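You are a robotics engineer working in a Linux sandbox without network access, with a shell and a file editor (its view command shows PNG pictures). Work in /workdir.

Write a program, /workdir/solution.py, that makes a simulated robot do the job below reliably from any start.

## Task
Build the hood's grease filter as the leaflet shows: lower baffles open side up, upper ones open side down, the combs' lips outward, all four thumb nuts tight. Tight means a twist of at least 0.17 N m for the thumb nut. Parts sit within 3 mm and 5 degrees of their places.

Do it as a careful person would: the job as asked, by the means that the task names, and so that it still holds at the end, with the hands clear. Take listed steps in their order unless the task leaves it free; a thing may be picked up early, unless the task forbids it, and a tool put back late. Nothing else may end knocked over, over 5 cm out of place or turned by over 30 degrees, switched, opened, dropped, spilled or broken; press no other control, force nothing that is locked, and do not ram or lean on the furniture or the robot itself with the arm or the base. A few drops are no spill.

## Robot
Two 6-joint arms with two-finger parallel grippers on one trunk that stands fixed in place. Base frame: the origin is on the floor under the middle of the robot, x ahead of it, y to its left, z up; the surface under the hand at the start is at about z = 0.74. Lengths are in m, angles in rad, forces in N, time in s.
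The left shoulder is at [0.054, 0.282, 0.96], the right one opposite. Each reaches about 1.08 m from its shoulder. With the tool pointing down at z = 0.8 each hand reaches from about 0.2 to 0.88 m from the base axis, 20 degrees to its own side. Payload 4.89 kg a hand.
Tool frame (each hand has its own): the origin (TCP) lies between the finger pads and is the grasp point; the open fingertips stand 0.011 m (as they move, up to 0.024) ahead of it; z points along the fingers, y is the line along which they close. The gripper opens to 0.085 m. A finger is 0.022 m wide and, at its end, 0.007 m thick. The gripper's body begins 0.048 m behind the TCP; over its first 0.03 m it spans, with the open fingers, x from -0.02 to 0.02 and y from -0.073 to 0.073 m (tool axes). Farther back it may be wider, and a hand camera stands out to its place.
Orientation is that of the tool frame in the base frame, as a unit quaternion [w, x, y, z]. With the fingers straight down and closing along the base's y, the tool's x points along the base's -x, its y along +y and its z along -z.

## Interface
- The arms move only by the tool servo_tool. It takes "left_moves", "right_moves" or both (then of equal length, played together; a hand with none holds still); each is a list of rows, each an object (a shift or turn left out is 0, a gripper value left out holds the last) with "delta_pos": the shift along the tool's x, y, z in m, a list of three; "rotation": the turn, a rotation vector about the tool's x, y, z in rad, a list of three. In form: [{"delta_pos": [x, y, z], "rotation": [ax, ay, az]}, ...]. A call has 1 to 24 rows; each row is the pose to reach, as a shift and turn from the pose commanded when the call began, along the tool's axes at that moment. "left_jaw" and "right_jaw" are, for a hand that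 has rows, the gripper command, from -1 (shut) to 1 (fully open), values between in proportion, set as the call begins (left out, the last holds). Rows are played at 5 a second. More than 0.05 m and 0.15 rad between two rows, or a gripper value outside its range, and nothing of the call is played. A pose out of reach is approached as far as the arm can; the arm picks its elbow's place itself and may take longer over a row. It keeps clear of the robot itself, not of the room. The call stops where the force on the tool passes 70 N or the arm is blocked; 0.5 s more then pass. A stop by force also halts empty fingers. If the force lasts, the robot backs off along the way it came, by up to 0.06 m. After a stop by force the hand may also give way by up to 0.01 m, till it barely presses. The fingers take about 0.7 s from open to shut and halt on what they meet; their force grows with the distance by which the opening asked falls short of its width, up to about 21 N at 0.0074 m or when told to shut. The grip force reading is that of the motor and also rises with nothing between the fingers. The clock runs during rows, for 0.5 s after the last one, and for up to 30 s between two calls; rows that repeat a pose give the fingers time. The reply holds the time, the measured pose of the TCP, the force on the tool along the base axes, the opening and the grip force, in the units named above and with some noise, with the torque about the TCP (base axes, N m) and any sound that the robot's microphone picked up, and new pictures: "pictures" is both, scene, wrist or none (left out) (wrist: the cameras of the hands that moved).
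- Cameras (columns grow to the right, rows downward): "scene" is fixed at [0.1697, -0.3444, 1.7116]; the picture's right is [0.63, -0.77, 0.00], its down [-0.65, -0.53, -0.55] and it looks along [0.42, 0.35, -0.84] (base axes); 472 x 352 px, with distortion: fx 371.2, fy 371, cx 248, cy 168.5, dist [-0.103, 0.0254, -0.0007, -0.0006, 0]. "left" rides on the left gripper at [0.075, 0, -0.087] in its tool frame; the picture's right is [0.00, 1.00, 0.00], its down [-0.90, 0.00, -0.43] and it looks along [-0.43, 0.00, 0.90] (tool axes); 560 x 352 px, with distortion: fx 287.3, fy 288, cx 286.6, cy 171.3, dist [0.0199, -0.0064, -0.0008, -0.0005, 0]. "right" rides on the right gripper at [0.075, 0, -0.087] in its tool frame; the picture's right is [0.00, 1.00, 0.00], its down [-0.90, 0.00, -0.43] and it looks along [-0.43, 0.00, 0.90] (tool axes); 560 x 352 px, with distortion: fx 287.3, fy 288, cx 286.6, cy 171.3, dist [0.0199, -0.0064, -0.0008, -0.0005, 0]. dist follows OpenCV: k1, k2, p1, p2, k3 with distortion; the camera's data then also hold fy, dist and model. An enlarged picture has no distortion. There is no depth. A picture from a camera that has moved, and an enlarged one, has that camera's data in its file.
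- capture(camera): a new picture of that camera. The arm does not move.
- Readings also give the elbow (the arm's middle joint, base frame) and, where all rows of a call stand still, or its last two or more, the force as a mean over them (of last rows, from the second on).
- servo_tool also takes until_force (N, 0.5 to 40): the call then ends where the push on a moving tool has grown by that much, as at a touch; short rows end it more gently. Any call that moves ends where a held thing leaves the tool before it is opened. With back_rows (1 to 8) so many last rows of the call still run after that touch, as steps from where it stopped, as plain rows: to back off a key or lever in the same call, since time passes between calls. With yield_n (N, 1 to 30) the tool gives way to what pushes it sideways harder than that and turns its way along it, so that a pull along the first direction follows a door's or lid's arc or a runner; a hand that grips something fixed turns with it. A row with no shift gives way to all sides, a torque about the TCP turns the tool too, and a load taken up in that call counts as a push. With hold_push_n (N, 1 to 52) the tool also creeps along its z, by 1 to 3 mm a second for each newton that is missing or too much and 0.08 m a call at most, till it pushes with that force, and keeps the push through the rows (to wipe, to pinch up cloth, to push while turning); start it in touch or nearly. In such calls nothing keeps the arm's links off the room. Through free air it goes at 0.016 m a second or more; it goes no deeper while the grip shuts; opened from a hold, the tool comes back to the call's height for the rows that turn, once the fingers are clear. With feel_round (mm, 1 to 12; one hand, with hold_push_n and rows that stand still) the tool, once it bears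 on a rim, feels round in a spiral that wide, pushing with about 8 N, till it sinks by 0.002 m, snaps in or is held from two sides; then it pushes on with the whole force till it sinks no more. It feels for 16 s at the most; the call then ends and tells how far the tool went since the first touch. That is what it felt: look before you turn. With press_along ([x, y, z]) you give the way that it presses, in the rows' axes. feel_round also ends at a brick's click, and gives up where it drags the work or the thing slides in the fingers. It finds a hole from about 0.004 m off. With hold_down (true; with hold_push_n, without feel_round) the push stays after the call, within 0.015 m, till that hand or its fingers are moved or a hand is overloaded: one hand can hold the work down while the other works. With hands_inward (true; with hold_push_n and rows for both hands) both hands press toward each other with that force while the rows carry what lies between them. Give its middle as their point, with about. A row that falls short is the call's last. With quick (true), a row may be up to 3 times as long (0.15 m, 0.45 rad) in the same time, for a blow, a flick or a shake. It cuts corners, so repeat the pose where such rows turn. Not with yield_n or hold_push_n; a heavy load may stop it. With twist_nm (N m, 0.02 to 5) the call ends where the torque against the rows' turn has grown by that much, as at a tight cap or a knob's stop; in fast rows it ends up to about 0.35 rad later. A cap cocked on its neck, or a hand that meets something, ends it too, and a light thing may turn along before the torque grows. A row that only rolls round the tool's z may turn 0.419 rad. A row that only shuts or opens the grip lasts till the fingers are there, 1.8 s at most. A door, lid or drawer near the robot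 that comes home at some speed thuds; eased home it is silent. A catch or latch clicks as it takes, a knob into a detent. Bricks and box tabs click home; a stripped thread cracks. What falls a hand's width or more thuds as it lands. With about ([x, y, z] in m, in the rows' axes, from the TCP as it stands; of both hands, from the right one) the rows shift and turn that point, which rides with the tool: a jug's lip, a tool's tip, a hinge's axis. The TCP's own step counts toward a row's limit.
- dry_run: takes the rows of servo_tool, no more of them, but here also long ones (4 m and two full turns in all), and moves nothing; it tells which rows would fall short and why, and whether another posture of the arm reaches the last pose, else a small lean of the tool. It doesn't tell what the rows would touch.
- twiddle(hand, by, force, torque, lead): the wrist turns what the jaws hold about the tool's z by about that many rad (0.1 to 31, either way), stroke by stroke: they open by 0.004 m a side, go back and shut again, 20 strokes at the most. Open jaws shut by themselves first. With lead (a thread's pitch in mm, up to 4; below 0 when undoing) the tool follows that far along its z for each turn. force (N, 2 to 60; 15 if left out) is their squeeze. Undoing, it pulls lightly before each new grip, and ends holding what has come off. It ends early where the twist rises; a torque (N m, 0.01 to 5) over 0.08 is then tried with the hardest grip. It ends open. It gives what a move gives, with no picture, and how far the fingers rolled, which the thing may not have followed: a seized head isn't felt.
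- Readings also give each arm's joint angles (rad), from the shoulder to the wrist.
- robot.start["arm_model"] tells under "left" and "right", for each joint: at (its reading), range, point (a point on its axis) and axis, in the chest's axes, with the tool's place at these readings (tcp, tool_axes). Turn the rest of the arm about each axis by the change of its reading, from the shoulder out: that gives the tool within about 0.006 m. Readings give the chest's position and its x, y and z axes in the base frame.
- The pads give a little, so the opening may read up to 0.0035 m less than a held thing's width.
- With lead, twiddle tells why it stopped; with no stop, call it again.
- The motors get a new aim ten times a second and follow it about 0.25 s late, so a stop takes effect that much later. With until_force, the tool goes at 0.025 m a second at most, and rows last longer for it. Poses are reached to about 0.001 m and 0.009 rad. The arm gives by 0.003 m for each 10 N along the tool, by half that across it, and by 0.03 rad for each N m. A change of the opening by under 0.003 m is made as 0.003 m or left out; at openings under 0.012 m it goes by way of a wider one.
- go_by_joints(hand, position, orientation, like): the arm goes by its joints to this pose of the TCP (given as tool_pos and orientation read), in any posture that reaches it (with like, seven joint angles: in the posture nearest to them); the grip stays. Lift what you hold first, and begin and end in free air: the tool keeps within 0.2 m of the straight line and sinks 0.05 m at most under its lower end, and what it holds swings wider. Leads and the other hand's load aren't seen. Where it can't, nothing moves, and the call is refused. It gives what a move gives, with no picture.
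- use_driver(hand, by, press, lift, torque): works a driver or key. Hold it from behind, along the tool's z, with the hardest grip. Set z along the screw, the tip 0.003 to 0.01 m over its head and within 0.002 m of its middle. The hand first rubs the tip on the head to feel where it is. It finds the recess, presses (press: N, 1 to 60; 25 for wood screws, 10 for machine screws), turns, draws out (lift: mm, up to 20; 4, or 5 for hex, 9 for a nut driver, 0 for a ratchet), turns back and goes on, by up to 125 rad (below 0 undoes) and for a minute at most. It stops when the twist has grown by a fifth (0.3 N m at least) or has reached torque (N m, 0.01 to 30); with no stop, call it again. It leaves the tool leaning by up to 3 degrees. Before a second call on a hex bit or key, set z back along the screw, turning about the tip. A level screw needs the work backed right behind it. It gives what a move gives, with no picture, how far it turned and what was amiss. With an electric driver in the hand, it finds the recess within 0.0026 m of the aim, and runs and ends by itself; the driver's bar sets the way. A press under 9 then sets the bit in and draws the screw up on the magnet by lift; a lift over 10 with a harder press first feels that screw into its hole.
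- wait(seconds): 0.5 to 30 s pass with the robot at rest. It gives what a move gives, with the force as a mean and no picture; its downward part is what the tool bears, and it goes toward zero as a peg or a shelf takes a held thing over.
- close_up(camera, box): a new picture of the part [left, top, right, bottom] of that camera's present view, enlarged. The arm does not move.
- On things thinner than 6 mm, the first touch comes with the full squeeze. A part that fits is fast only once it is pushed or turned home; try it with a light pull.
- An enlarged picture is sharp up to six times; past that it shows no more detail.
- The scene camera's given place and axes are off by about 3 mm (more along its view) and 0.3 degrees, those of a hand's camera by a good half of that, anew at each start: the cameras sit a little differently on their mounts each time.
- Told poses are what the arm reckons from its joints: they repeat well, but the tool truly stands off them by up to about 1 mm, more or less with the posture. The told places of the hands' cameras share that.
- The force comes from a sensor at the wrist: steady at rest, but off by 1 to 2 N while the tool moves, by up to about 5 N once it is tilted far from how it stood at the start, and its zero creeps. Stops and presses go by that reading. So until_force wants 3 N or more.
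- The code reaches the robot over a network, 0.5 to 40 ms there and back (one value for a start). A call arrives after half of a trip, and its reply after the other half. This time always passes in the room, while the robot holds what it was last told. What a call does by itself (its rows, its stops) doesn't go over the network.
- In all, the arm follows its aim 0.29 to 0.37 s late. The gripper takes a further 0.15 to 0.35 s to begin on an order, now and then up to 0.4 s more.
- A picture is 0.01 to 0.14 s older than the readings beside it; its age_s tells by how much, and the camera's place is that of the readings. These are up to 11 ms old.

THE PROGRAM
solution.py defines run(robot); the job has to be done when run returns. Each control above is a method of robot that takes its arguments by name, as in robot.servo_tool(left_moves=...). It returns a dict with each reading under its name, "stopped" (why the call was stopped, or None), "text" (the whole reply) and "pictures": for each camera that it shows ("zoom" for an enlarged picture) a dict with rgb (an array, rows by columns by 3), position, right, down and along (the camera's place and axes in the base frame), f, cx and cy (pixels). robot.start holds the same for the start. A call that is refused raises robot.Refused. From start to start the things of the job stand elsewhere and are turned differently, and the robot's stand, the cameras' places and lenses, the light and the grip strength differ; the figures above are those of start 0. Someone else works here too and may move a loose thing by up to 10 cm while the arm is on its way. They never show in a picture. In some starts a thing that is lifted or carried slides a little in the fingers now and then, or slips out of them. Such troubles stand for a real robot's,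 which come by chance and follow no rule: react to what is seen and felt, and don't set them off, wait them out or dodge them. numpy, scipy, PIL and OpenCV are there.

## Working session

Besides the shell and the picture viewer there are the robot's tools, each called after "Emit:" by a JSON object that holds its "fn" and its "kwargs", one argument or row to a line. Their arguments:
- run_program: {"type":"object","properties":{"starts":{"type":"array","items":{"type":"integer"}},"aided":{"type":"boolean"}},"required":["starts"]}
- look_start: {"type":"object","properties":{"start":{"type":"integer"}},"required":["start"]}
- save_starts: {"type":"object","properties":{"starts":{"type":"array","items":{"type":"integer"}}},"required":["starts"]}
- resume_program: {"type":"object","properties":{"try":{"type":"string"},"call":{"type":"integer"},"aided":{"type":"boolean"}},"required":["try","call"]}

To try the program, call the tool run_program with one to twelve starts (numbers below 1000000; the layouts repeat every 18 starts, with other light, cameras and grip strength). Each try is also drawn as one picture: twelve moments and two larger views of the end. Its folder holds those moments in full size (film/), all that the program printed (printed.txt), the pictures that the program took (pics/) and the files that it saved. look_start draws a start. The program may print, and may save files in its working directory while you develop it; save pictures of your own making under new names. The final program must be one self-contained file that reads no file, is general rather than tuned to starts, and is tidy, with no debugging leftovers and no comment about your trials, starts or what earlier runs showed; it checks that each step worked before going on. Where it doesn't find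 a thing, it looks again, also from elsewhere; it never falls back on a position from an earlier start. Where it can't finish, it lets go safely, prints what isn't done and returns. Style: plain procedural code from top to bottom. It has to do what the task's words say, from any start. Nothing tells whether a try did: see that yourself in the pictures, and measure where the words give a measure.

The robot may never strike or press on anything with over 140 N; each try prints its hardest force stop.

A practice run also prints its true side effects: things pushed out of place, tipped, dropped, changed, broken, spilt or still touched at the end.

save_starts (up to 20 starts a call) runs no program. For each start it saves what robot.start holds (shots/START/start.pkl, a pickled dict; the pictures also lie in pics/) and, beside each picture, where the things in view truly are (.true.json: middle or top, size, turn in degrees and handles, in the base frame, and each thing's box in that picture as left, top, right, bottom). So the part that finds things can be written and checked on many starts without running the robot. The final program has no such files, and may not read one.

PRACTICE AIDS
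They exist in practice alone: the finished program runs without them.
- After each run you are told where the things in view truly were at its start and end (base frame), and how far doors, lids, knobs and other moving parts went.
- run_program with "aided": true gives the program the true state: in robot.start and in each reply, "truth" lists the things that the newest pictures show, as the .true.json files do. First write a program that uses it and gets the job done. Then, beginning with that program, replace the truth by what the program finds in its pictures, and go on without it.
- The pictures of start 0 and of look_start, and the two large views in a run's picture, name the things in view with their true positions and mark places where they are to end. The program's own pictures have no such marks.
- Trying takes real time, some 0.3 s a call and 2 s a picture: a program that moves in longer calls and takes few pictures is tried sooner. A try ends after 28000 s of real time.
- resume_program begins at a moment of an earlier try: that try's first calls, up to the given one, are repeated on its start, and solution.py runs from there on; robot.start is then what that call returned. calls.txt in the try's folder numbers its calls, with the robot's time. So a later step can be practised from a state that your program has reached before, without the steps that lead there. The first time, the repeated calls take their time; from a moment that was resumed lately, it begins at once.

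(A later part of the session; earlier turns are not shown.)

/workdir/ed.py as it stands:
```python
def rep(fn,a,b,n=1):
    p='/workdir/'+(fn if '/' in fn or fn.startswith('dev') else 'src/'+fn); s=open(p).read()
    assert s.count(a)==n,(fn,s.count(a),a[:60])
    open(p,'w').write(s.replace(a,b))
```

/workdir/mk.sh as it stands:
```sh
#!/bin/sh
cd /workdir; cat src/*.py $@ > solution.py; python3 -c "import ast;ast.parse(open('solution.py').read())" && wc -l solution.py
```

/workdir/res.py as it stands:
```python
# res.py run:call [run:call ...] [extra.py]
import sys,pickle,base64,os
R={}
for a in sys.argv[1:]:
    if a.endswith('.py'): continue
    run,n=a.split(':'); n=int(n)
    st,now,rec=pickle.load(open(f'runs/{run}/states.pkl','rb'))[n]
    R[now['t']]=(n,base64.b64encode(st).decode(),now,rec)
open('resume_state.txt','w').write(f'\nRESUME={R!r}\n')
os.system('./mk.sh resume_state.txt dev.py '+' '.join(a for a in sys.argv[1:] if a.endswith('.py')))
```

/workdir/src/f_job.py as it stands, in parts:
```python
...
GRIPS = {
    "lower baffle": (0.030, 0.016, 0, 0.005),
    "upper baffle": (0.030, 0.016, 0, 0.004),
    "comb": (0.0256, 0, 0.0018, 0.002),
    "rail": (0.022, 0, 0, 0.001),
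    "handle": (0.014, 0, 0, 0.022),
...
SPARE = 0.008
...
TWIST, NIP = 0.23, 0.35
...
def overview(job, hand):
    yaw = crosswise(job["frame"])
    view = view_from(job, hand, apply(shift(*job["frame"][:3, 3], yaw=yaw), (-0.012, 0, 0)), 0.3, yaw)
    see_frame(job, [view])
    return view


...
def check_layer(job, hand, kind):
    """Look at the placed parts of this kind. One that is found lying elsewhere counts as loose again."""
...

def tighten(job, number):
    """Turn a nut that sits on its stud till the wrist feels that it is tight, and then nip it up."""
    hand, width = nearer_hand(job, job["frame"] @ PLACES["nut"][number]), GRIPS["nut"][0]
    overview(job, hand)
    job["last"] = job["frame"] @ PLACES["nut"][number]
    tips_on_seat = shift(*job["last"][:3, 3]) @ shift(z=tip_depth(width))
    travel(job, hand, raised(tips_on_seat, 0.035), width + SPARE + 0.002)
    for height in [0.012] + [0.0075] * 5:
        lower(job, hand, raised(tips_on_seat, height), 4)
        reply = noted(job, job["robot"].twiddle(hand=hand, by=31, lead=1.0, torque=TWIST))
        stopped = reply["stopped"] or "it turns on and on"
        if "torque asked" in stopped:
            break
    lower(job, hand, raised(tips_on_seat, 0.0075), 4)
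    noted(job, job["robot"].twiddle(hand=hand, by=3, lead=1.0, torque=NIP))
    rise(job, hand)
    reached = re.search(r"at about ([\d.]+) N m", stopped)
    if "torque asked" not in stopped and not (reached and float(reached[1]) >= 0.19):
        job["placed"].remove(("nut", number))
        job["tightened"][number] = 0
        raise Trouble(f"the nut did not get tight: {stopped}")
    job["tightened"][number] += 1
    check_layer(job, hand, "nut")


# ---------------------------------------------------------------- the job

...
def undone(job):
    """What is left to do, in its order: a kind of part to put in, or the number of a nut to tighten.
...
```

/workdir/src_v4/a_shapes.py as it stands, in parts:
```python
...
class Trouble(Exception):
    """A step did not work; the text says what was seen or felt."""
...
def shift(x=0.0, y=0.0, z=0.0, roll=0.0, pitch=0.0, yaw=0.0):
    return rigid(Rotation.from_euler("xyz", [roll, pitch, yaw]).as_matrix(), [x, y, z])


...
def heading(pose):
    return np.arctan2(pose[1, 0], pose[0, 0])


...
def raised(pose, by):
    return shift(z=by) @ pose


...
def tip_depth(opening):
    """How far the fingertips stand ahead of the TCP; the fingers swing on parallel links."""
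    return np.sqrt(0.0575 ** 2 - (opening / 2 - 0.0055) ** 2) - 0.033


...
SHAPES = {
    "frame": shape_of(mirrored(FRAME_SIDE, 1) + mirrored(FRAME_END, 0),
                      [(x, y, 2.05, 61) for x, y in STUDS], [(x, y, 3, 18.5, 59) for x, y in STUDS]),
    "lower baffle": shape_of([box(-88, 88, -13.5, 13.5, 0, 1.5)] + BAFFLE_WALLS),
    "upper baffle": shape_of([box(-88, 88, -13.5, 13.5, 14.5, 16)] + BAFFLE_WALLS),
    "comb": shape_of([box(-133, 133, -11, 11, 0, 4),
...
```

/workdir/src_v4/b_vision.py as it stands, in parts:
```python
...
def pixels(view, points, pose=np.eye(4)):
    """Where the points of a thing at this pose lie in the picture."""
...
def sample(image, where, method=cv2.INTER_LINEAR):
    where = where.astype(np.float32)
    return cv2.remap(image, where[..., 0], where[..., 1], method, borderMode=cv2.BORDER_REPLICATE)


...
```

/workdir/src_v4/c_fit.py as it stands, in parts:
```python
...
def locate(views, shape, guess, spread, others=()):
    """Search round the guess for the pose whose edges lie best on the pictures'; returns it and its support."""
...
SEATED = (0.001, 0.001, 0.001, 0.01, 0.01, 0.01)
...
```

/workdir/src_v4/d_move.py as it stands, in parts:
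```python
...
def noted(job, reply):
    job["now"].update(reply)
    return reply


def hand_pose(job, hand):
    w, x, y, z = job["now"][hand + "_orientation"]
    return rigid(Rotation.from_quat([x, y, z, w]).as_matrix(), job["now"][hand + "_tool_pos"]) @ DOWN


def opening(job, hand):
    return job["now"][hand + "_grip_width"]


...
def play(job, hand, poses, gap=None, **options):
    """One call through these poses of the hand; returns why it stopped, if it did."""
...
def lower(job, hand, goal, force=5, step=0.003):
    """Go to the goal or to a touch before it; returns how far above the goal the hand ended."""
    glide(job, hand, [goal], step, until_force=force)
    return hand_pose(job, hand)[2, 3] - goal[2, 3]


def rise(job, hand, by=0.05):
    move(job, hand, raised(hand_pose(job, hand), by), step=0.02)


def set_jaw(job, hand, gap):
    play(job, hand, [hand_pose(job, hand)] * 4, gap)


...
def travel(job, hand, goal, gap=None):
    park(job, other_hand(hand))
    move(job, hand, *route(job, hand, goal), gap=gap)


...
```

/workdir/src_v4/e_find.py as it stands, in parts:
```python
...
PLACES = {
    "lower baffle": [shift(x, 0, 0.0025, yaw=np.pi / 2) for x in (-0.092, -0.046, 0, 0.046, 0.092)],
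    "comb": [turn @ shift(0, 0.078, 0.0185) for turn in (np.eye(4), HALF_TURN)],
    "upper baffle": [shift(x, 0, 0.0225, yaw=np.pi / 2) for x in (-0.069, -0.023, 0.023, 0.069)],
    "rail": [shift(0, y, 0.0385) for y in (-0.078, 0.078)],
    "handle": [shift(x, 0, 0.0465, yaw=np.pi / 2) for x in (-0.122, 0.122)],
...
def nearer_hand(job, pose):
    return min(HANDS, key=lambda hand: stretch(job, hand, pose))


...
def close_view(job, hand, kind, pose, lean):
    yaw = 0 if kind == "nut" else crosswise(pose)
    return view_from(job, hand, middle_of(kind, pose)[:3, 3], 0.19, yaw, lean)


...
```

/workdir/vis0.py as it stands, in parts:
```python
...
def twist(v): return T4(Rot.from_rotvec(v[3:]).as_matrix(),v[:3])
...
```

```bash
cd /workdir && cp chk.py chk_curve.py && cat > chk.py <<'EOF'

def nut_turn(job, hand, place):
    v = close_view(job, hand, "nut", place, -0.15)
    pose = locate([v], SHAPES["nut"], shift(*place[:3, 3]), SEATED)[0]
    t = np.linspace(0, 2*np.pi, 360, endpoint=False)
    ring = np.array([np.c_[r*np.cos(t), r*np.sin(t), np.full(360, 0.016)] for r in (0.011, 0.0115, 0.012)])
    tone = sample(v["tone"], pixels(v, ring, shift(*pose[:3, 3]))).mean(0)
    F = np.fft.fft(tone[:, 0] - tone[:, 2]); n = 14
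    return -np.degrees(np.angle(F[n])) / n

def all_turns(job):
    out=[]
    for number in range(4):
        place = job["frame"] @ PLACES["nut"][number]
        out.append(nut_turn(job, nearer_hand(job, place), place))
    return np.array(out)
def _d(a,b): return (a-b+8)%(360/14)-8
_b1=build
def build(job):
    a0=all_turns(job) if len(job['placed'])==19 else np.zeros(4)
    _b1(job)
    if undone(job): return
    a1=all_turns(job)
    txt=[]
    for number in range(4):
        place = job["frame"] @ PLACES["nut"][number]
        hand, width = nearer_hand(job, place), GRIPS["nut"][0]
        overview(job, hand)
        tips = shift(*(job["frame"] @ PLACES["nut"][number])[:3, 3]) @ shift(z=tip_depth(width))
        travel(job, hand, raised(tips, 0.035), width + 0.01)
        lower(job, hand, raised(tips, 0.0075), 4)
        r = noted(job, job["robot"].twiddle(hand=hand, by=4, lead=1.0, torque=1.0))
        txt.append((re.findall(r"at about ([\d.]+) N m", r['stopped'] or '') or ['-'])[0])
        rise(job, hand)
    a2=all_turns(job)
    _print('MEASURED second round turned',_d(a0,a1),'then to the limit',_d(a1,a2),'peak',txt)
EOF
python3 res.py 030_start21:613 030_start19:667 030_start23:690 030_start27:656 chk.py; grep -n "^== #613\|^== #667\|^== #690\|^== #656" runs/030_start{21,19,23,27}/log.txt; for s in 21 19 23 27; do tail -2 runs/030_start$s/calls.txt | cut -c1-100; done
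```

```text
1596 solution.py
runs/030_start21/log.txt:387:== #613 t1764  end 19
runs/030_start19/log.txt:414:== #667 t1870  end 19
runs/030_start23/log.txt:428:== #690 t1921  end 19
runs/030_start27/log.txt:418:== #656 t1813  end 19
612 1760.2 s servo_tool
613 1764.1 s servo_tool
666 1865.0 s servo_tool
667 1869.9 s servo_tool
689 1917.7 s servo_tool
690 1921.4 s servo_tool
655 1809.7 s servo_tool
656 1813.1 s servo_tool
```

Emit:
{"fn": "resume_program", "kwargs": {
  "try": "030_start21",
  "call": 613
}}

```text
start 21: the program ran to its end; ended at 2201 s after 110 calls; force stops 0; side effects: none; picture: runs/039_start21/film.png
truly, at the start (base frame, m): grease filter frame middle [0.58, 0.084, 0.771], turned -8.0 degrees; baffle middle [0.577, 0.599, 0.748], turned 130.0 degrees; baffle middle [0.665, 0.456, 0.756], turned -90.0 degrees; baffle middle [0.648, 0.393, 0.756], turned 84.0 degrees; baffle middle [0.665, 0.336, 0.756], turned -90.0 degrees; baffle middle [0.639, 0.268, 0.756], turned 85.0 degrees; baffle middle [0.665, -0.167, 0.756], turned 90.0 degrees; baffle middle [0.665, -0.229, 0.756], turned 90.0 degrees; baffle middle [0.665, -0.291, 0.756], turned 90.0 degrees; baffle middle [0.665, -0.353, 0.756], turned 90.0 degrees; spacer comb middle [0.798, 0.396, 0.766], turned 90.0 degrees; clamp rail middle [0.807, 0.081, 0.76], turned -90.0 degrees; filter handle middle [0.665, -0.412, 0.767], turned 0.0 degrees; spacer comb middle [0.86, 0.396, 0.766], turned -90.0 degrees; clamp rail middle [0.863, 0.081, 0.76], turned -90.0 degrees; filter handle middle [0.557, -0.469, 0.766], turned -175.0 degrees
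truly, at the end (base frame, m): grease filter frame middle [0.579, 0.083, 0.771], turned -8.0 degrees; baffle middle [0.625, 0.076, 0.751], turned 172.0 degrees; baffle middle [0.578, 0.083, 0.751], turned -8.0 degrees; baffle middle [0.671, 0.069, 0.751], turned 172.0 degrees; baffle middle [0.533, 0.089, 0.751], turned -8.0 degrees; baffle middle [0.487, 0.096, 0.751], turned 172.0 degrees; baffle middle [0.509, 0.094, 0.771], turned 172.0 degrees; baffle middle [0.555, 0.086, 0.771], turned 172.0 degrees; baffle middle [0.6, 0.08, 0.771], turned 172.0 degrees; baffle middle [0.647, 0.074, 0.771], turned 172.0 degrees; spacer comb middle [0.59, 0.163, 0.769], turned -8.0 degrees; clamp rail middle [0.567, 0.006, 0.784], turned 172.0 degrees; filter handle middle [0.458, 0.102, 0.807], turned 81.0 degrees; spacer comb middle [0.567, 0.004, 0.769], turned 172.0 degrees; clamp rail middle [0.591, 0.161, 0.784], turned 172.0 degrees; filter handle middle [0.699, 0.066, 0.807], turned -98.0 degrees
MEASURED second round turned [2.3 7.6 8.8 1.2] then to the limit [1.5 0.8 1.1 1.3] peak ['-', '-', '-', '-']
END calls 723 placed 19 tight [2, 2, 2, 2] t 2201 real 312
```

Emit:
{"fn": "resume_program", "kwargs": {
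  "try": "030_start19",
  "call": 667
}}

```text
start 19: the program ran to its end; ended at 2921 s after 428 calls; force stops 0; side effects: none; picture: runs/040_start19/film.png
truly, at the start (base frame, m): grease filter frame middle [0.604, 0.033, 0.771], turned -92.0 degrees; baffle middle [0.505, 0.548, 0.748], turned 103.0 degrees; baffle middle [0.615, 0.406, 0.756], turned -90.0 degrees; baffle middle [0.541, 0.342, 0.756], turned 95.0 degrees; baffle middle [0.601, 0.281, 0.756], turned 83.0 degrees; baffle middle [0.615, 0.226, 0.756], turned -90.0 degrees; baffle middle [0.615, -0.217, 0.756], turned 90.0 degrees; baffle middle [0.615, -0.279, 0.756], turned 90.0 degrees; baffle middle [0.615, -0.341, 0.756], turned 90.0 degrees; baffle middle [0.615, -0.403, 0.756], turned 90.0 degrees; spacer comb middle [0.748, 0.346, 0.766], turned 90.0 degrees; clamp rail middle [0.757, 0.031, 0.76], turned -90.0 degrees; filter handle middle [0.615, -0.462, 0.767], turned 0.0 degrees; spacer comb middle [0.81, 0.346, 0.766], turned -90.0 degrees; clamp rail middle [0.813, 0.031, 0.76], turned -90.0 degrees; filter handle middle [0.615, -0.516, 0.767], turned 0.0 degrees
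truly, at the end (base frame, m): grease filter frame middle [0.604, 0.033, 0.771], turned -91.0 degrees; baffle middle [0.604, 0.125, 0.751], turned 89.0 degrees; baffle middle [0.603, 0.079, 0.751], turned -91.0 degrees; baffle middle [0.603, 0.033, 0.751], turned 89.0 degrees; baffle middle [0.602, -0.013, 0.751], turned 89.0 degrees; baffle middle [0.601, -0.059, 0.751], turned -91.0 degrees; baffle middle [0.605, 0.104, 0.771], turned 89.0 degrees; baffle middle [0.604, 0.057, 0.771], turned 89.0 degrees; baffle middle [0.603, 0.012, 0.771], turned 89.0 degrees; baffle middle [0.602, -0.035, 0.771], turned 89.0 degrees; spacer comb middle [0.524, 0.036, 0.769], turned 89.0 degrees; clamp rail middle [0.526, 0.034, 0.784], turned 89.0 degrees; filter handle middle [0.606, 0.156, 0.806], turned -1.0 degrees; spacer comb middle [0.683, 0.033, 0.769], turned -91.0 degrees; clamp rail middle [0.681, 0.032, 0.783], turned 89.0 degrees; filter handle middle [0.602, -0.088, 0.806], turned -1.0 degrees
Trouble: the nut did not get tight: the jaws are shut, and hold nothing
Trouble: the nut did not get tight: the jaws are shut, and hold nothing
Trouble: the nut did not get tight: the jaws are shut, and hold nothing
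Trouble: the nut did not get tight: the jaws are shut, and hold nothing
Trouble: the nut did not get tight: the jaws are shut, and hold nothing
Trouble: the nut did not get tight: the jaws are shut, and hold nothing
Trouble: the nut did not get tight: the jaws are shut, and hold nothing
Trouble: the nut did not get tight: the jaws are shut, and hold nothing
END calls 1095 placed 18 tight [2, 0, 2, 2] t 2921 real 832
```

Emit:
{"fn": "resume_program", "kwargs": {
  "try": "030_start23",
  "call": 690
}}

```text
start 23: the program ran to its end; ended at 2335 s after 123 calls; force stops 0; side effects: none; picture: runs/041_start23/film.png
truly, at the start (base frame, m): grease filter frame middle [0.545, 0.174, 0.771], turned 8.0 degrees; baffle middle [0.496, 0.653, 0.748], turned 102.0 degrees; baffle middle [0.615, 0.506, 0.756], turned -90.0 degrees; baffle middle [0.615, 0.446, 0.756], turned -90.0 degrees; baffle middle [0.615, 0.386, 0.756], turned -90.0 degrees; baffle middle [0.615, 0.326, 0.756], turned -90.0 degrees; baffle middle [0.596, -0.12, 0.756], turned 92.0 degrees; baffle middle [0.599, -0.182, 0.756], turned 92.0 degrees; baffle middle [0.601, -0.244, 0.756], turned 92.0 degrees; baffle middle [0.604, -0.306, 0.756], turned 92.0 degrees; spacer comb middle [0.748, 0.446, 0.766], turned 90.0 degrees; clamp rail middle [0.757, 0.131, 0.76], turned -90.0 degrees; filter handle middle [0.606, -0.365, 0.767], turned 2.0 degrees; spacer comb middle [0.794, 0.452, 0.766], turned 93.0 degrees; clamp rail middle [0.813, 0.131, 0.76], turned -90.0 degrees; filter handle middle [0.526, -0.437, 0.767], turned 20.0 degrees
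truly, at the end (base frame, m): grease filter frame middle [0.545, 0.173, 0.771], turned 8.0 degrees; baffle middle [0.637, 0.186, 0.751], turned 8.0 degrees; baffle middle [0.59, 0.18, 0.751], turned -172.0 degrees; baffle middle [0.544, 0.173, 0.751], turned -172.0 degrees; baffle middle [0.499, 0.167, 0.751], turned -172.0 degrees; baffle middle [0.453, 0.161, 0.751], turned -172.0 degrees; baffle middle [0.477, 0.164, 0.771], turned 8.0 degrees; baffle middle [0.615, 0.183, 0.771], turned 8.0 degrees; baffle middle [0.522, 0.17, 0.771], turned 8.0 degrees; baffle middle [0.569, 0.176, 0.771], turned 8.0 degrees; spacer comb middle [0.556, 0.095, 0.769], turned -172.0 degrees; clamp rail middle [0.536, 0.25, 0.784], turned 8.0 degrees; filter handle middle [0.667, 0.189, 0.806], turned -82.0 degrees; spacer comb middle [0.535, 0.252, 0.769], turned 8.0 degrees; clamp rail middle [0.556, 0.096, 0.783], turned 8.0 degrees; filter handle middle [0.425, 0.157, 0.806], turned -82.0 degrees
MEASURED second round turned [15.2 10.1 10.9 14.7] then to the limit [ 2.7 -6.7 -1.7  1.3] peak ['0.72', '-', '-', '-']
END calls 813 placed 19 tight [2, 2, 2, 2] t 2335 real 304
```

```bash
cd /workdir && grep -v "^~" runs/040_start19/log.txt | cut -c1-170 | head -90; echo; grep -v "^~" runs/041_start23/log.txt | cut -c1-170 | head -70; grep -n -A12 "tighten 1" runs/030_start19/log.txt | cut -c1-170 | head -40
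```

```text
== #678 t1898  tighten 2 19
  #681 frame [604.1 33.2 741.0 0.0 0.0 88.9] 0.58 1
  #683 lower short 0.2 F [0.4, 0.8, 0.8]
   #684 t1924 STOP the twist at the wrist rose to the torque asked for 0.0
  #685 lower short -0.2 F [0.5, 0.8, 0.7]
   #686 t1940 STOP the twist at the wrist rose to the torque asked for 0.349
  #689 frame [604.2 33.0 741.1 0.0 0.0 88.9] 0.59 1
== #689 t1943  tighten 1 19
  #692 frame [604.4 33.2 743.6 0.0 0.0 88.8] 0.60 1
  #694 lower short 0.3 F [0.1, -0.1, 0.4]
   #695 t1961 STOP the grip shut on nothing 0.0
  #696 lower short 7.4 F [-0.2, -0.2, 0.7]
   #697 t1964 STOP the jaws are shut, and hold nothing 0.0
  #698 lower short 7.3 F [-0.5, -0.9, 0.3]
   #699 t1967 STOP the jaws are shut, and hold nothing 0.0
  #700 lower short 7.3 F [-0.4, 0.1, 0.6]
   #701 t1970 STOP the jaws are shut, and hold nothing 0.0
  #702 lower short 7.3 F [-0.3, -0.2, 0.7]
   #703 t1974 STOP the jaws are shut, and hold nothing 0.0
  #704 lower short 7.3 F [-0.2, 0.0, 0.1]
   #705 t1977 STOP the jaws are shut, and hold nothing 0.0
  #706 lower short 7.3 F [0.1, -0.1, -0.5]
   #707 t1980 STOP the jaws are shut, and hold nothing 0.0
Trouble: the nut did not get tight: the jaws are shut, and hold nothing
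== #708 t1981 RECOVER nut 18
  #717 frame [604.2 33.5 740.4 0.0 0.0 89.0] 0.62 2
  stock missing {'nut': 1}
  #728 close nut [680.4 -90.7 793.4 -0.1 -1.4 0.0] 0.75 share 0.57 credit 1.32 
== #728 t2027  nut 18
  #732 close nut [680.3 -90.5 793.2 0.1 -1.4 -0.0] 0.77 share 0.62 credit 1.39 
== #732 t2033  tighten 1 19
  #734 frame [604.5 33.0 743.6 0.0 0.0 88.8] 0.60 1
  #736 lower short -0.1 F [0.5, 0.3, -0.1]
   #737 t2045 STOP the grip shut on nothing 0.0
  #738 lower short 7.1 F [0.3, 0.1, 0.1]
   #739 t2048 STOP the jaws are shut, and hold nothing 0.0
  #740 lower short 7.1 F [0.3, -0.1, 0.0]
   #741 t2051 STOP the jaws are shut, and hold nothing 0.0
  #742 lower short 7.1 F [-0.2, 0.0, 0.3]
   #743 t2054 STOP the jaws are shut, and hold nothing 0.0
  #744 lower short 7.1 F [0.4, -0.1, 0.7]
   #745 t2058 STOP the jaws are shut, and hold nothing 0.0
  #746 lower short 7.1 F [0.1, 0.2, 0.5]
   #747 t2061 STOP the jaws are shut, and hold nothing 0.0
  #748 lower short 7.1 F [0.0, -0.1, 0.5]
   #749 t2064 STOP the jaws are shut, and hold nothing 0.0
Trouble: the nut did not get tight: the jaws are shut, and hold nothing
== #750 t2066 RECOVER nut 18
  #757 frame [604.1 33.5 740.9 0.0 0.0 88.9] 0.61 2
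  stock missing {'nut': 1}
  #770 close nut [680.5 -90.3 793.7 0.3 -1.4 -0.0] 0.77 share 0.67 credit 1.43 
== #770 t2113  nut 18
  #774 close nut [679.9 -90.6 794.2 0.1 -1.5 -0.0] 0.78 share 0.60 credit 1.38 
== #774 t2118  tighten 1 19
  #776 frame [604.4 33.3 743.5 0.0 0.0 88.8] 0.59 1
  #778 lower short -0.4 F [0.4, -0.1, 0.0]
   #779 t2141 STOP the twist at the wrist rose to the torque asked for 0.227
  #780 lower short -0.5 F [0.5, 0.4, 0.2]
   #781 t2160 STOP the twist at the wrist rose to the torque asked for 1.309
  #784 frame [604.5 33.1 743.4 0.0 0.0 88.8] 0.59 1
== #784 t2163  tighten 3 19
  #786 frame [604.4 33.1 743.4 0.0 0.0 88.8] 0.60 1
  #788 lower short -0.0 F [0.2, 0.4, 0.2]
   #789 t2185 STOP the twist at the wrist rose to the torque asked for 0.244
  #790 lower short 0.1 F [0.0, -0.2, 0.0]
   #791 t2201 STOP the twist at the wrist rose to the torque asked for 0.349
  #794 frame [604.7 33.2 743.3 0.0 0.0 88.8] 0.63 1
  seat nut 2 [0.0 -0.0 0.0 0.0 0.0 -0.0] 0.00 False
  seat nut 2 [-0.3 0.2 0.2 -0.2 -0.1 -0.0] 0.78 True
== #798 t2209  tighten 0 19
  #801 frame [604.1 33.0 740.8 0.0 0.0 88.9] 0.58 1
  #803 lower short 0.2 F [0.6, 1.3, 0.6]
   #804 t2238 STOP the twist at the wrist rose to the torque asked for 0.349
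  #805 lower short -0.4 F [0.2, 0.7, 0.4]
   #806 t2267 STOP the twist at the wrist rose to the torque asked for 2.182
  #809 frame [603.8 33.2 740.9 0.0 0.0 89.0] 0.59 1
  seat nut 1 [0.0 0.0 0.0 0.0 0.0 -0.0] 0.00 False
  seat nut 1 [-0.4 -0.1 -0.3 -0.1 -0.0 -0.0] 0.78 True
== #813 t2276  tighten 1 19
  #816 frame [604.2 33.3 743.4 0.0 0.0 88.9] 0.60 1
  #818 lower short 0.2 F [0.1, -0.4, -0.5]
   #819 t2294 STOP the grip shut on nothing 0.0
  #820 lower short 7.2 F [0.0, 0.5, -0.5]
   #821 t2297 STOP the jaws are shut, and hold nothing 0.0
  #822 lower short 7.1 F [0.4, 0.1, -0.8]
   #823 t2300 STOP the jaws are shut, and hold nothing 0.0
  #824 lower short 7.2 F [0.2, -0.1, 0.4]
   #825 t2303 STOP the jaws are shut, and hold nothing 0.0
  #826 lower short 7.3 F [-0.3, -0.1, -0.1]
   #827 t2306 STOP the jaws are shut, and hold nothing 0.0

== #698 t1934  tighten 0 19
  #700 frame [545.5 173.1 740.1 0.0 0.0 7.7] 0.59 1
  #702 lower short -0.2 F [0.9, -0.4, 0.9]
   #703 t1958 STOP the twist at the wrist rose to the torque asked for 0.0
  #704 lower short 0.0 F [0.1, -0.6, 0.8]
   #705 t1972 STOP the twist at the wrist rose to the torque asked for 0.122
  #708 frame [545.7 173.2 739.9 0.0 0.0 7.8] 0.60 1
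  seat nut 2 [0.0 0.0 0.0 0.0 0.0 0.0] 0.00 False
  seat nut 2 [-0.4 -0.3 -0.6 0.1 -0.2 0.0] 0.71 True
  seat nut 1 [0.0 0.0 0.0 0.0 0.0 0.0] 0.00 False
  seat nut 1 [-0.4 -0.5 -0.2 0.0 -0.1 -0.0] 0.71 True
== #716 t1988  tighten 2 19
  #718 frame [545.5 173.0 740.0 0.0 0.0 7.8] 0.59 1
  #720 lower short 0.1 F [0.4, -0.2, 1.3]
   #721 t2013 STOP the twist at the wrist rose to the torque asked for 0.14
  #722 lower short 0.0 F [0.5, -0.4, 1.1]
   #723 t2028 STOP the twist at the wrist rose to the torque asked for 0.297
  #726 frame [545.7 172.9 740.0 0.0 0.0 7.8] 0.59 1
  seat nut 2 [0.0 0.0 0.0 0.0 0.0 0.0] 0.00 False
  seat nut 2 [-0.2 -0.2 -0.3 0.0 -0.2 0.0] 0.75 True
  seat nut 1 [0.0 0.0 0.0 0.0 0.0 0.0] 0.00 False
  seat nut 1 [-0.4 -0.2 0.0 0.1 -0.2 0.0] 0.71 True
== #734 t2044  tighten 3 19
  #736 frame [545.6 173.0 739.8 0.0 0.0 7.8] 0.59 1
  #738 lower short -0.5 F [0.3, -0.1, 1.1]
   #739 t2070 STOP the twist at the wrist rose to the torque asked for 0.471
  #740 lower short -0.2 F [0.2, -0.5, 1.0]
   #741 t2084 STOP the twist at the wrist rose to the torque asked for 0.0
  #744 frame [545.8 172.7 739.9 0.0 0.0 7.8] 0.58 1
  seat nut 2 [0.0 0.0 0.0 0.0 0.0 0.0] 0.00 False
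  seat nut 2 [-0.3 -0.2 -0.0 -0.0 -0.2 -0.0] 0.72 True
  seat nut 1 [-0.0 -0.0 0.0 0.0 0.0 0.0] 0.00 False
  seat nut 1 [-0.6 -0.2 -0.1 0.1 -0.2 0.0] 0.73 True
== #752 t2101  tighten 1 19
  #754 frame [545.5 173.1 739.6 0.0 0.0 7.8] 0.59 1
  #756 lower short -0.1 F [0.3, -0.3, 1.4]
   #757 t2125 STOP the twist at the wrist rose to the torque asked for 0.0
  #758 lower short -0.1 F [-0.1, -0.3, 1.2]
   #759 t2141 STOP the twist at the wrist rose to the torque asked for 0.471
  #762 frame [545.6 173.2 739.8 0.0 0.0 7.7] 0.58 1
  seat nut 2 [0.0 0.0 0.0 0.0 0.0 -0.0] 0.00 False
  seat nut 2 [-0.2 -0.4 -0.0 0.0 -0.2 0.0] 0.76 True
  seat nut 1 [0.0 0.0 0.0 0.0 0.0 -0.0] 0.00 False
  seat nut 1 [-0.4 -0.6 0.5 -0.1 -0.1 0.0] 0.72 True
  #780 frame [546.0 172.8 740.0 0.0 0.0 7.8] 0.59 1
  #782 lower short -0.1 F [0.3, -0.8, 0.9]
   #783 t2222 STOP it turns too hard, or the strokes slip, at about 0.72 N m 3.299
  #786 frame [545.8 173.0 739.8 0.0 0.0 7.7] 0.58 1
  #788 lower short 0.1 F [0.2, -0.6, 1.3]
  #792 frame [545.8 173.0 739.9 0.0 0.0 7.7] 0.58 1
  #794 lower short -0.4 F [0.2, -0.7, 0.9]
  #798 frame [545.5 173.0 740.0 0.0 0.0 7.7] 0.60 1
  #800 lower short 0.4 F [0.5, -0.4, 0.9]
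The filter is built and its four nuts are tight.
== #813 t2335  end 19
END calls 813 placed 19 tight [2, 2, 2, 2] t 2335 real 304
314:== #516 t1092  tighten 1 17
315-  #519 frame [604.6 32.5 743.7 0.0 0.0 88.8] 0.61 1
316-  #521 lower short 0.3 F [0.2, 0.5, 0.1]
317-  #523 lower short -0.4 F [-0.1, -0.3, -0.7]
318-  #525 lower short 1.0 F [0.1, 0.0, -0.3]
319-   #526 t1273 STOP the twist at the wrist rose to the torque asked for 2.304
320-  #529 frame [604.2 32.7 743.2 0.0 0.0 88.7] 0.62 1
321-~ seat nut 2 [0.0 0.1 -0.0 -0.0 -0.0 0.0] 0.84 True
322-~ seat nut 1 [0.7 -0.0 -0.3 -0.1 0.0 0.0] 0.85 True
323-== #529 t1277  nut 17
324-~  #533 lying nut [696.3 -155.1 750.3 -2.8 -1.7 0.0] 0.78
325-~   credit [696.3 -155.1 750.3 -2.8 -1.7 0.0] 0.78 1.68
326-  #533 close nut [696.3 -155.1 750.3 -2.8 -1.7 0.0] 0.78 share 0.90 credit 1.68 
```

```bash
cd /workdir && cat src/d_move.py && grep -n -i "nut" src/a_shapes.py && grep -h "SOUND\|STOP" runs/039_start21/log.txt | head -20
```

```text
# ---------------------------------------------------------------- moving

WIDE = 0.085
REACH = 0.89
WRIST_TURN = 2.2
# Fingers that shut further than this hold nothing.
EMPTY = 0.0007


def noted(job, reply):
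    job["now"].update(reply)
    return reply


def hand_pose(job, hand):
    w, x, y, z = job["now"][hand + "_orientation"]
    return rigid(Rotation.from_quat([x, y, z, w]).as_matrix(), job["now"][hand + "_tool_pos"]) @ DOWN


def opening(job, hand):
    return job["now"][hand + "_grip_width"]


def other_hand(hand):
    return HANDS[hand == "left"]


def side_of(hand):
    return 1 if hand == "left" else -1


def stretch(job, hand, pose):
    """How far the pose lies from the arm's upright axis."""
    return norm(pose[:2, 3] - job["bases"][hand])


def drawn_in(job, hand, pose, limit):
    """The pose, moved toward the arm's base as far as it lies beyond the limit."""
    distance = stretch(job, hand, pose)
    return shift(*(job["bases"][hand] - pose[:2, 3]) * max(0, 1 - limit / distance)) @ pose


def released(job, hand):
    """Note that the hand no longer holds its part, and where that was last; returns its kind."""
    kind, held = job["held"].pop(hand)
    job["last"] = hand_pose(job, hand) @ held
    return kind


def play(job, hand, poses, gap=None, **options):
    """One call through these poses of the hand; returns why it stopped, if it did."""
    back = inv(hand_pose(job, hand) @ DOWN)
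    steps = [as_vector(back @ pose @ DOWN).tolist() for pose in poses]
    options[hand + "_moves"] = [{"delta_pos": step[:3], "rotation": step[3:]} for step in steps]
    if gap is not None:
        options[hand + "_jaw"] = float(np.clip(2 * gap / WIDE - 1, -1, 1))
    stopped = noted(job, job["robot"].servo_tool(**options))["stopped"]
    if hand in job["held"] and gap is None and ("left the tool" in (stopped or "") or opening(job, hand) < EMPTY):
        raise Trouble(f"the {released(job, hand)} slipped out of the {hand} hand")
    return stopped


def line(start, end, step):
    """Poses from start to end. The wrist never turns through the backward heading, where its joint ends."""
    lean = inv(level(start)) @ start
    lean_change = as_vector(inv(lean) @ inv(level(end)) @ end)
    way, turn = end[:3, 3] - start[:3, 3], heading(end) - heading(start)
    count = max(1, int(np.ceil(max(norm(way) / step, (abs(turn) + norm(lean_change)) / 0.14))))
    return [shift(*(start[:3, 3] + part * way), yaw=heading(start) + part * turn) @ lean @ as_pose(part * lean_change)
            for part in np.arange(1, count + 1) / count]


def glide(job, hand, goals, step, gap=None, **options):
    """Move through the goals on straight lines and come to rest; returns why it stopped, if it did."""
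    poses = [hand_pose(job, hand)]
    for goal in goals:
        poses += line(poses[-1], goal, step)
    for first in range(1, len(poses), 23):
        rows = poses[first:first + 23]
        stopped = play(job, hand, rows + rows[-1:], gap, **options)
        if stopped:
            return stopped
    return None


def move(job, hand, *goals, step=0.04, gap=None):
    stopped = glide(job, hand, goals, step, gap)
    if stopped:
        raise Trouble(f"the {hand} arm {stopped}")


def lower(job, hand, goal, force=5, step=0.003):
    """Go to the goal or to a touch before it; returns how far above the goal the hand ended."""
    glide(job, hand, [goal], step, until_force=force)
    return hand_pose(job, hand)[2, 3] - goal[2, 3]


def rise(job, hand, by=0.05):
    move(job, hand, raised(hand_pose(job, hand), by), step=0.02)


def set_jaw(job, hand, gap):
    play(job, hand, [hand_pose(job, hand)] * 4, gap)


def settle_at(job, hand, goal):
    """Work off the arm's small stopping error."""
    for _ in range(4):
        error = as_vector(inv(hand_pose(job, hand)) @ goal)
        if norm(error[:2]) < 0.0003 and abs(error[2]) < 0.0007 and norm(error[3:]) < 0.003:
            break
        move(job, hand, goal)


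def route(job, hand, goal):
    """Straight up till the fingers and what they hold clear the filter, across, and straight down to the goal."""
    start = hand_pose(job, hand)
    height = TABLE + 0.14
    if hand in job["held"]:
        kind, held = job["held"][hand]
        tallest = 0.085 if any(other == "handle" for other, _ in job["placed"]) else 0.061
        height = TABLE + tallest + 0.02 - apply(held, SHAPES[kind]["points"])[:, 2].min()
    if norm(goal[:2, 3] - start[:2, 3]) < 0.02 and abs(heading(goal) - heading(start)) < 0.1:
        return [goal] if goal[2, 3] > start[2, 3] - 0.005 else [raised(goal, start[2, 3] - goal[2, 3]), goal]
    return [raised(start, max(0, height - start[2, 3])), raised(goal, max(0, height - goal[2, 3])), goal]


def park(job, hand):
    home = shift(0.42, 0.52 * side_of(hand), TABLE + 0.34)
    if norm(hand_pose(job, hand) - home) > 0.03:
        move(job, hand, *route(job, hand, home))


def travel(job, hand, goal, gap=None):
    park(job, other_hand(hand))
    move(job, hand, *route(job, hand, goal), gap=gap)


def take_view(job, hand):
    picture = job["robot"].capture(camera=hand)["pictures"][hand]
    return view_of(picture, job["mount"][hand], hand_pose(job, hand), opening(job, hand))


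def view_from(job, hand, point, height, yaw=0.0, lean=0.0):
    """A picture from this height over the point, which then shows a little above the picture's middle."""
    camera = shift(*point, yaw=yaw) @ shift(-height * np.tan(0.24 - lean), 0, height, pitch=lean)
    pose = drawn_in(job, hand, camera @ shift(0.075, 0, -0.087), REACH - 0.03)
    travel(job, hand, raised(pose, max(0, TABLE + 0.12 - pose[2, 3])), WIDE)
    return take_view(job, hand)
1:"""Build the grease filter: lower baffles, combs, upper baffles, rails, handles, thumb nuts.
166:    "nut": shape_of([], [(0, 0, 3.1, 16), (0, 0, 11.85, 16), (0, 0, 11.85, 5), (0, 0, 7, 0), (0, 0, 3.1, 0)],
   #628 t1813 STOP the twist at the wrist rose to the torque asked for 0.279
   #630 t1829 STOP the twist at the wrist rose to the torque asked for 0.332
   #638 t1858 STOP the twist at the wrist rose to the torque asked for 0.349
   #649 t1914 STOP the twist at the wrist rose to the torque asked for 0.0
   #651 t1929 STOP the twist at the wrist rose to the torque asked for 0.122
   #660 t1963 STOP the twist at the wrist rose to the torque asked for 0.0
```

```bash
cd /workdir && cp chk.py chk_knurl.py && python3 - <<'EOF'
from ed import rep
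s=open('src/f_job.py').read()
a=s.index('def tighten(job, number):'); b=s.index('# ---------------------------------------------------------------- the job')
new='''def twist(job, hand, tips, by, torque):
    """Take the nut anew with the fingertips at this pose and twiddle it; returns why the strokes ended."""
    if opening(job, hand) < GRIPS["nut"][0]:
        set_jaw(job, hand, GRIPS["nut"][0] + SPARE)
    lower(job, hand, tips, 4)
    reply = noted(job, job["robot"].twiddle(hand=hand, by=by, lead=1.0, torque=torque))
    return reply["stopped"] or "it turns on and on"


def tighten(job, number):
    """Turn a nut that sits on its stud till the wrist feels that it is tight, and then nip it up."""
    hand, width = nearer_hand(job, job["frame"] @ PLACES["nut"][number]), GRIPS["nut"][0]
    overview(job, hand)
    job["last"] = job["frame"] @ PLACES["nut"][number]
    tips = shift(*job["last"][:3, 3]) @ shift(z=GRIPS["nut"][3] + tip_depth(width))
    travel(job, hand, raised(tips, 0.03), width + SPARE + 0.002)
    for height in [0 if job["tightened"][number] else 0.0045] + [0] * 5:
        stopped = twist(job, hand, raised(tips, height), 31, TWIST)
        if "torque asked" in stopped:
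            break
    twist(job, hand, tips, 3, NIP)
    rise(job, hand)
    reached = re.search(r"at about ([\\d.]+) N m", stopped)
    if "torque asked" not in stopped and not (reached and float(reached[1]) >= 0.19):
        job["placed"].remove(("nut", number))
        job["tightened"][number] = 0
        raise Trouble(f"the nut did not get tight: {stopped}")
    job["tightened"][number] += 1
    check_layer(job, hand, "nut")


'''
open('src/f_job.py','w').write(s[:a]+new+s[b:])
EOF
cat > chk.py <<'EOF'

_b1=build
def undo_peaks(job):
    res=[]
    for number in range(4):
        place = job["frame"] @ PLACES["nut"][number]
        hand, width = nearer_hand(job, place), GRIPS["nut"][0]
        overview(job, hand)
        tips = shift(*(job["frame"] @ PLACES["nut"][number])[:3, 3]) @ shift(z=tip_depth(width))
        travel(job, hand, raised(tips, 0.035), width + 0.01)
        lower(job, hand, raised(tips, 0.006), 4)
        noted(job, job["robot"].wait(seconds=1)); t0 = job['now'][hand+'_ft_torque'][2]
        set_jaw(job, hand, 0); p0 = hand_pose(job, hand); C=[(0,job['now'][hand+'_ft_torque'][2] - t0)]
        for d in range(3,91,3):
            play(job, hand, [p0 @ shift(yaw=np.radians(d))])
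            C.append((np.degrees(heading(inv(p0) @ hand_pose(job, hand))), job['now'][hand+'_ft_torque'][2] - t0))
            if len(C)>6 and max(abs(c[1]) for c in C[-5:])<0.03: break
        _print('  curve',number,' '.join('%.0f'%(-100*c[1]) for c in C))
        C=np.array(C); res.append('%.2f'%(-C[:,1].min()))
        set_jaw(job, hand, width + 0.01); rise(job, hand)
    _print('MEASURED undo peaks',' '.join(res))
def build(job):
    _b1(job)
    if not undone(job): undo_peaks(job)
EOF
python3 res.py 030_start21:613 030_start19:667 030_start23:690 030_start27:656 chk.py
```

```text
1590 solution.py
```

Emit:
{"fn": "resume_program", "kwargs": {
  "try": "030_start19",
  "call": 667
}}

```text
start 19: the program ran to its end; ended at 2274 s after 204 calls; force stops 0; side effects: none; picture: runs/042_start19/film.png
truly, at the start (base frame, m): grease filter frame middle [0.604, 0.033, 0.771], turned -92.0 degrees; baffle middle [0.505, 0.548, 0.748], turned 103.0 degrees; baffle middle [0.615, 0.406, 0.756], turned -90.0 degrees; baffle middle [0.541, 0.342, 0.756], turned 95.0 degrees; baffle middle [0.601, 0.281, 0.756], turned 83.0 degrees; baffle middle [0.615, 0.226, 0.756], turned -90.0 degrees; baffle middle [0.615, -0.217, 0.756], turned 90.0 degrees; baffle middle [0.615, -0.279, 0.756], turned 90.0 degrees; baffle middle [0.615, -0.341, 0.756], turned 90.0 degrees; baffle middle [0.615, -0.403, 0.756], turned 90.0 degrees; spacer comb middle [0.748, 0.346, 0.766], turned 90.0 degrees; clamp rail middle [0.757, 0.031, 0.76], turned -90.0 degrees; filter handle middle [0.615, -0.462, 0.767], turned 0.0 degrees; spacer comb middle [0.81, 0.346, 0.766], turned -90.0 degrees; clamp rail middle [0.813, 0.031, 0.76], turned -90.0 degrees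; filter handle middle [0.615, -0.516, 0.767], turned 0.0 degrees
truly, at the end (base frame, m): grease filter frame middle [0.605, 0.031, 0.771], turned -90.0 degrees; baffle middle [0.605, 0.123, 0.751], turned 89.0 degrees; baffle middle [0.605, 0.076, 0.751], turned -90.0 degrees; baffle middle [0.605, 0.03, 0.751], turned 90.0 degrees; baffle middle [0.604, -0.016, 0.751], turned 90.0 degrees; baffle middle [0.604, -0.062, 0.751], turned -90.0 degrees; baffle middle [0.606, 0.101, 0.771], turned 90.0 degrees; baffle middle [0.605, 0.055, 0.771], turned 90.0 degrees; baffle middle [0.605, 0.009, 0.771], turned 90.0 degrees; baffle middle [0.605, -0.038, 0.771], turned 90.0 degrees; spacer comb middle [0.526, 0.032, 0.769], turned 90.0 degrees; clamp rail middle [0.528, 0.031, 0.784], turned 90.0 degrees; filter handle middle [0.607, 0.153, 0.807], turned -1.0 degrees; spacer comb middle [0.686, 0.031, 0.769], turned -90.0 degrees; clamp rail middle [0.683, 0.029, 0.783], turned 90.0 degrees; filter handle middle [0.605, -0.091, 0.807], turned -1.0 degrees
  curve 0 4 35 42 41 33 26 24 23 17 16 12 10 10 8 5 7 6 3 7 1 4 3 6 7 5 6 4 5 4 5 5
  curve 1 9 24 32 19 24 18 19 18 17 20 20 17 20 14 14 11 15 13 14 12 11 12 14 13 11 8 10 11 9 8 9
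  curve 2 -7 25 37 28 28 29 28 29 26 22 22 16 21 20 22 22 19 18 19 17 14 15 12 12 12 14 15 10 12 9 11
  curve 3 6 36 26 30 24 18 16 17 13 12 9 6 6 7 6 6 4 4 4 4 4 4 3 5 5 4 3 2 3 2 2
MEASURED undo peaks 0.42 0.32 0.37 0.36
END calls 871 placed 19 tight [2, 2, 2, 2] t 2274 real 379
```

Emit:
{"fn": "resume_program", "kwargs": {
  "try": "030_start23",
  "call": 690
}}

```text
start 23: the program ran to its end; ended at 2346 s after 230 calls; force stops 0; side effects: none; picture: runs/043_start23/film.png
truly, at the start (base frame, m): grease filter frame middle [0.545, 0.174, 0.771], turned 8.0 degrees; baffle middle [0.496, 0.653, 0.748], turned 102.0 degrees; baffle middle [0.615, 0.506, 0.756], turned -90.0 degrees; baffle middle [0.615, 0.446, 0.756], turned -90.0 degrees; baffle middle [0.615, 0.386, 0.756], turned -90.0 degrees; baffle middle [0.615, 0.326, 0.756], turned -90.0 degrees; baffle middle [0.596, -0.12, 0.756], turned 92.0 degrees; baffle middle [0.599, -0.182, 0.756], turned 92.0 degrees; baffle middle [0.601, -0.244, 0.756], turned 92.0 degrees; baffle middle [0.604, -0.306, 0.756], turned 92.0 degrees; spacer comb middle [0.748, 0.446, 0.766], turned 90.0 degrees; clamp rail middle [0.757, 0.131, 0.76], turned -90.0 degrees; filter handle middle [0.606, -0.365, 0.767], turned 2.0 degrees; spacer comb middle [0.794, 0.452, 0.766], turned 93.0 degrees; clamp rail middle [0.813, 0.131, 0.76], turned -90.0 degrees; filter handle middle [0.526, -0.437, 0.767], turned 20.0 degrees
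truly, at the end (base frame, m): grease filter frame middle [0.546, 0.171, 0.771], turned 8.0 degrees; baffle middle [0.637, 0.184, 0.751], turned 8.0 degrees; baffle middle [0.591, 0.178, 0.751], turned -172.0 degrees; baffle middle [0.545, 0.171, 0.751], turned -172.0 degrees; baffle middle [0.5, 0.165, 0.751], turned -172.0 degrees; baffle middle [0.454, 0.159, 0.751], turned -172.0 degrees; baffle middle [0.478, 0.162, 0.771], turned 8.0 degrees; baffle middle [0.615, 0.181, 0.771], turned 8.0 degrees; baffle middle [0.523, 0.168, 0.771], turned 8.0 degrees; baffle middle [0.569, 0.174, 0.771], turned 8.0 degrees; spacer comb middle [0.557, 0.093, 0.769], turned -172.0 degrees; clamp rail middle [0.536, 0.248, 0.784], turned 8.0 degrees; filter handle middle [0.667, 0.187, 0.807], turned -82.0 degrees; spacer comb middle [0.536, 0.25, 0.769], turned 8.0 degrees; clamp rail middle [0.556, 0.094, 0.783], turned 8.0 degrees; filter handle middle [0.425, 0.155, 0.807], turned -82.0 degrees
  curve 0 7 33 30 23 17 13 -6 3 5 21 40 37 36 30 28 24 19 16 17 12 9 9 9 6 5 6 5 4 6 5 5
  curve 1 1 30 23 24 18 13 8 -0 2 20 36 36 35 32 31 31 32 33 27 29 25 24 25 23 19 21 18 20 18 15 15
  curve 2 -5 14 6 -0 2 18 26 29 25 24 22 23 18 19 18 18 16 17 14 13 16 12 14 12 11 11 12 8 9 9 9
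  curve 3 -1 43 30 23 25 23 18 9 11 12 10 11 7 8 7 6 5 5 5 5 4 4 4 2 2 3 2 3 4 3 3
MEASURED undo peaks 0.40 0.36 0.29 0.43
END calls 920 placed 19 tight [2, 2, 2, 2] t 2346 real 369
```

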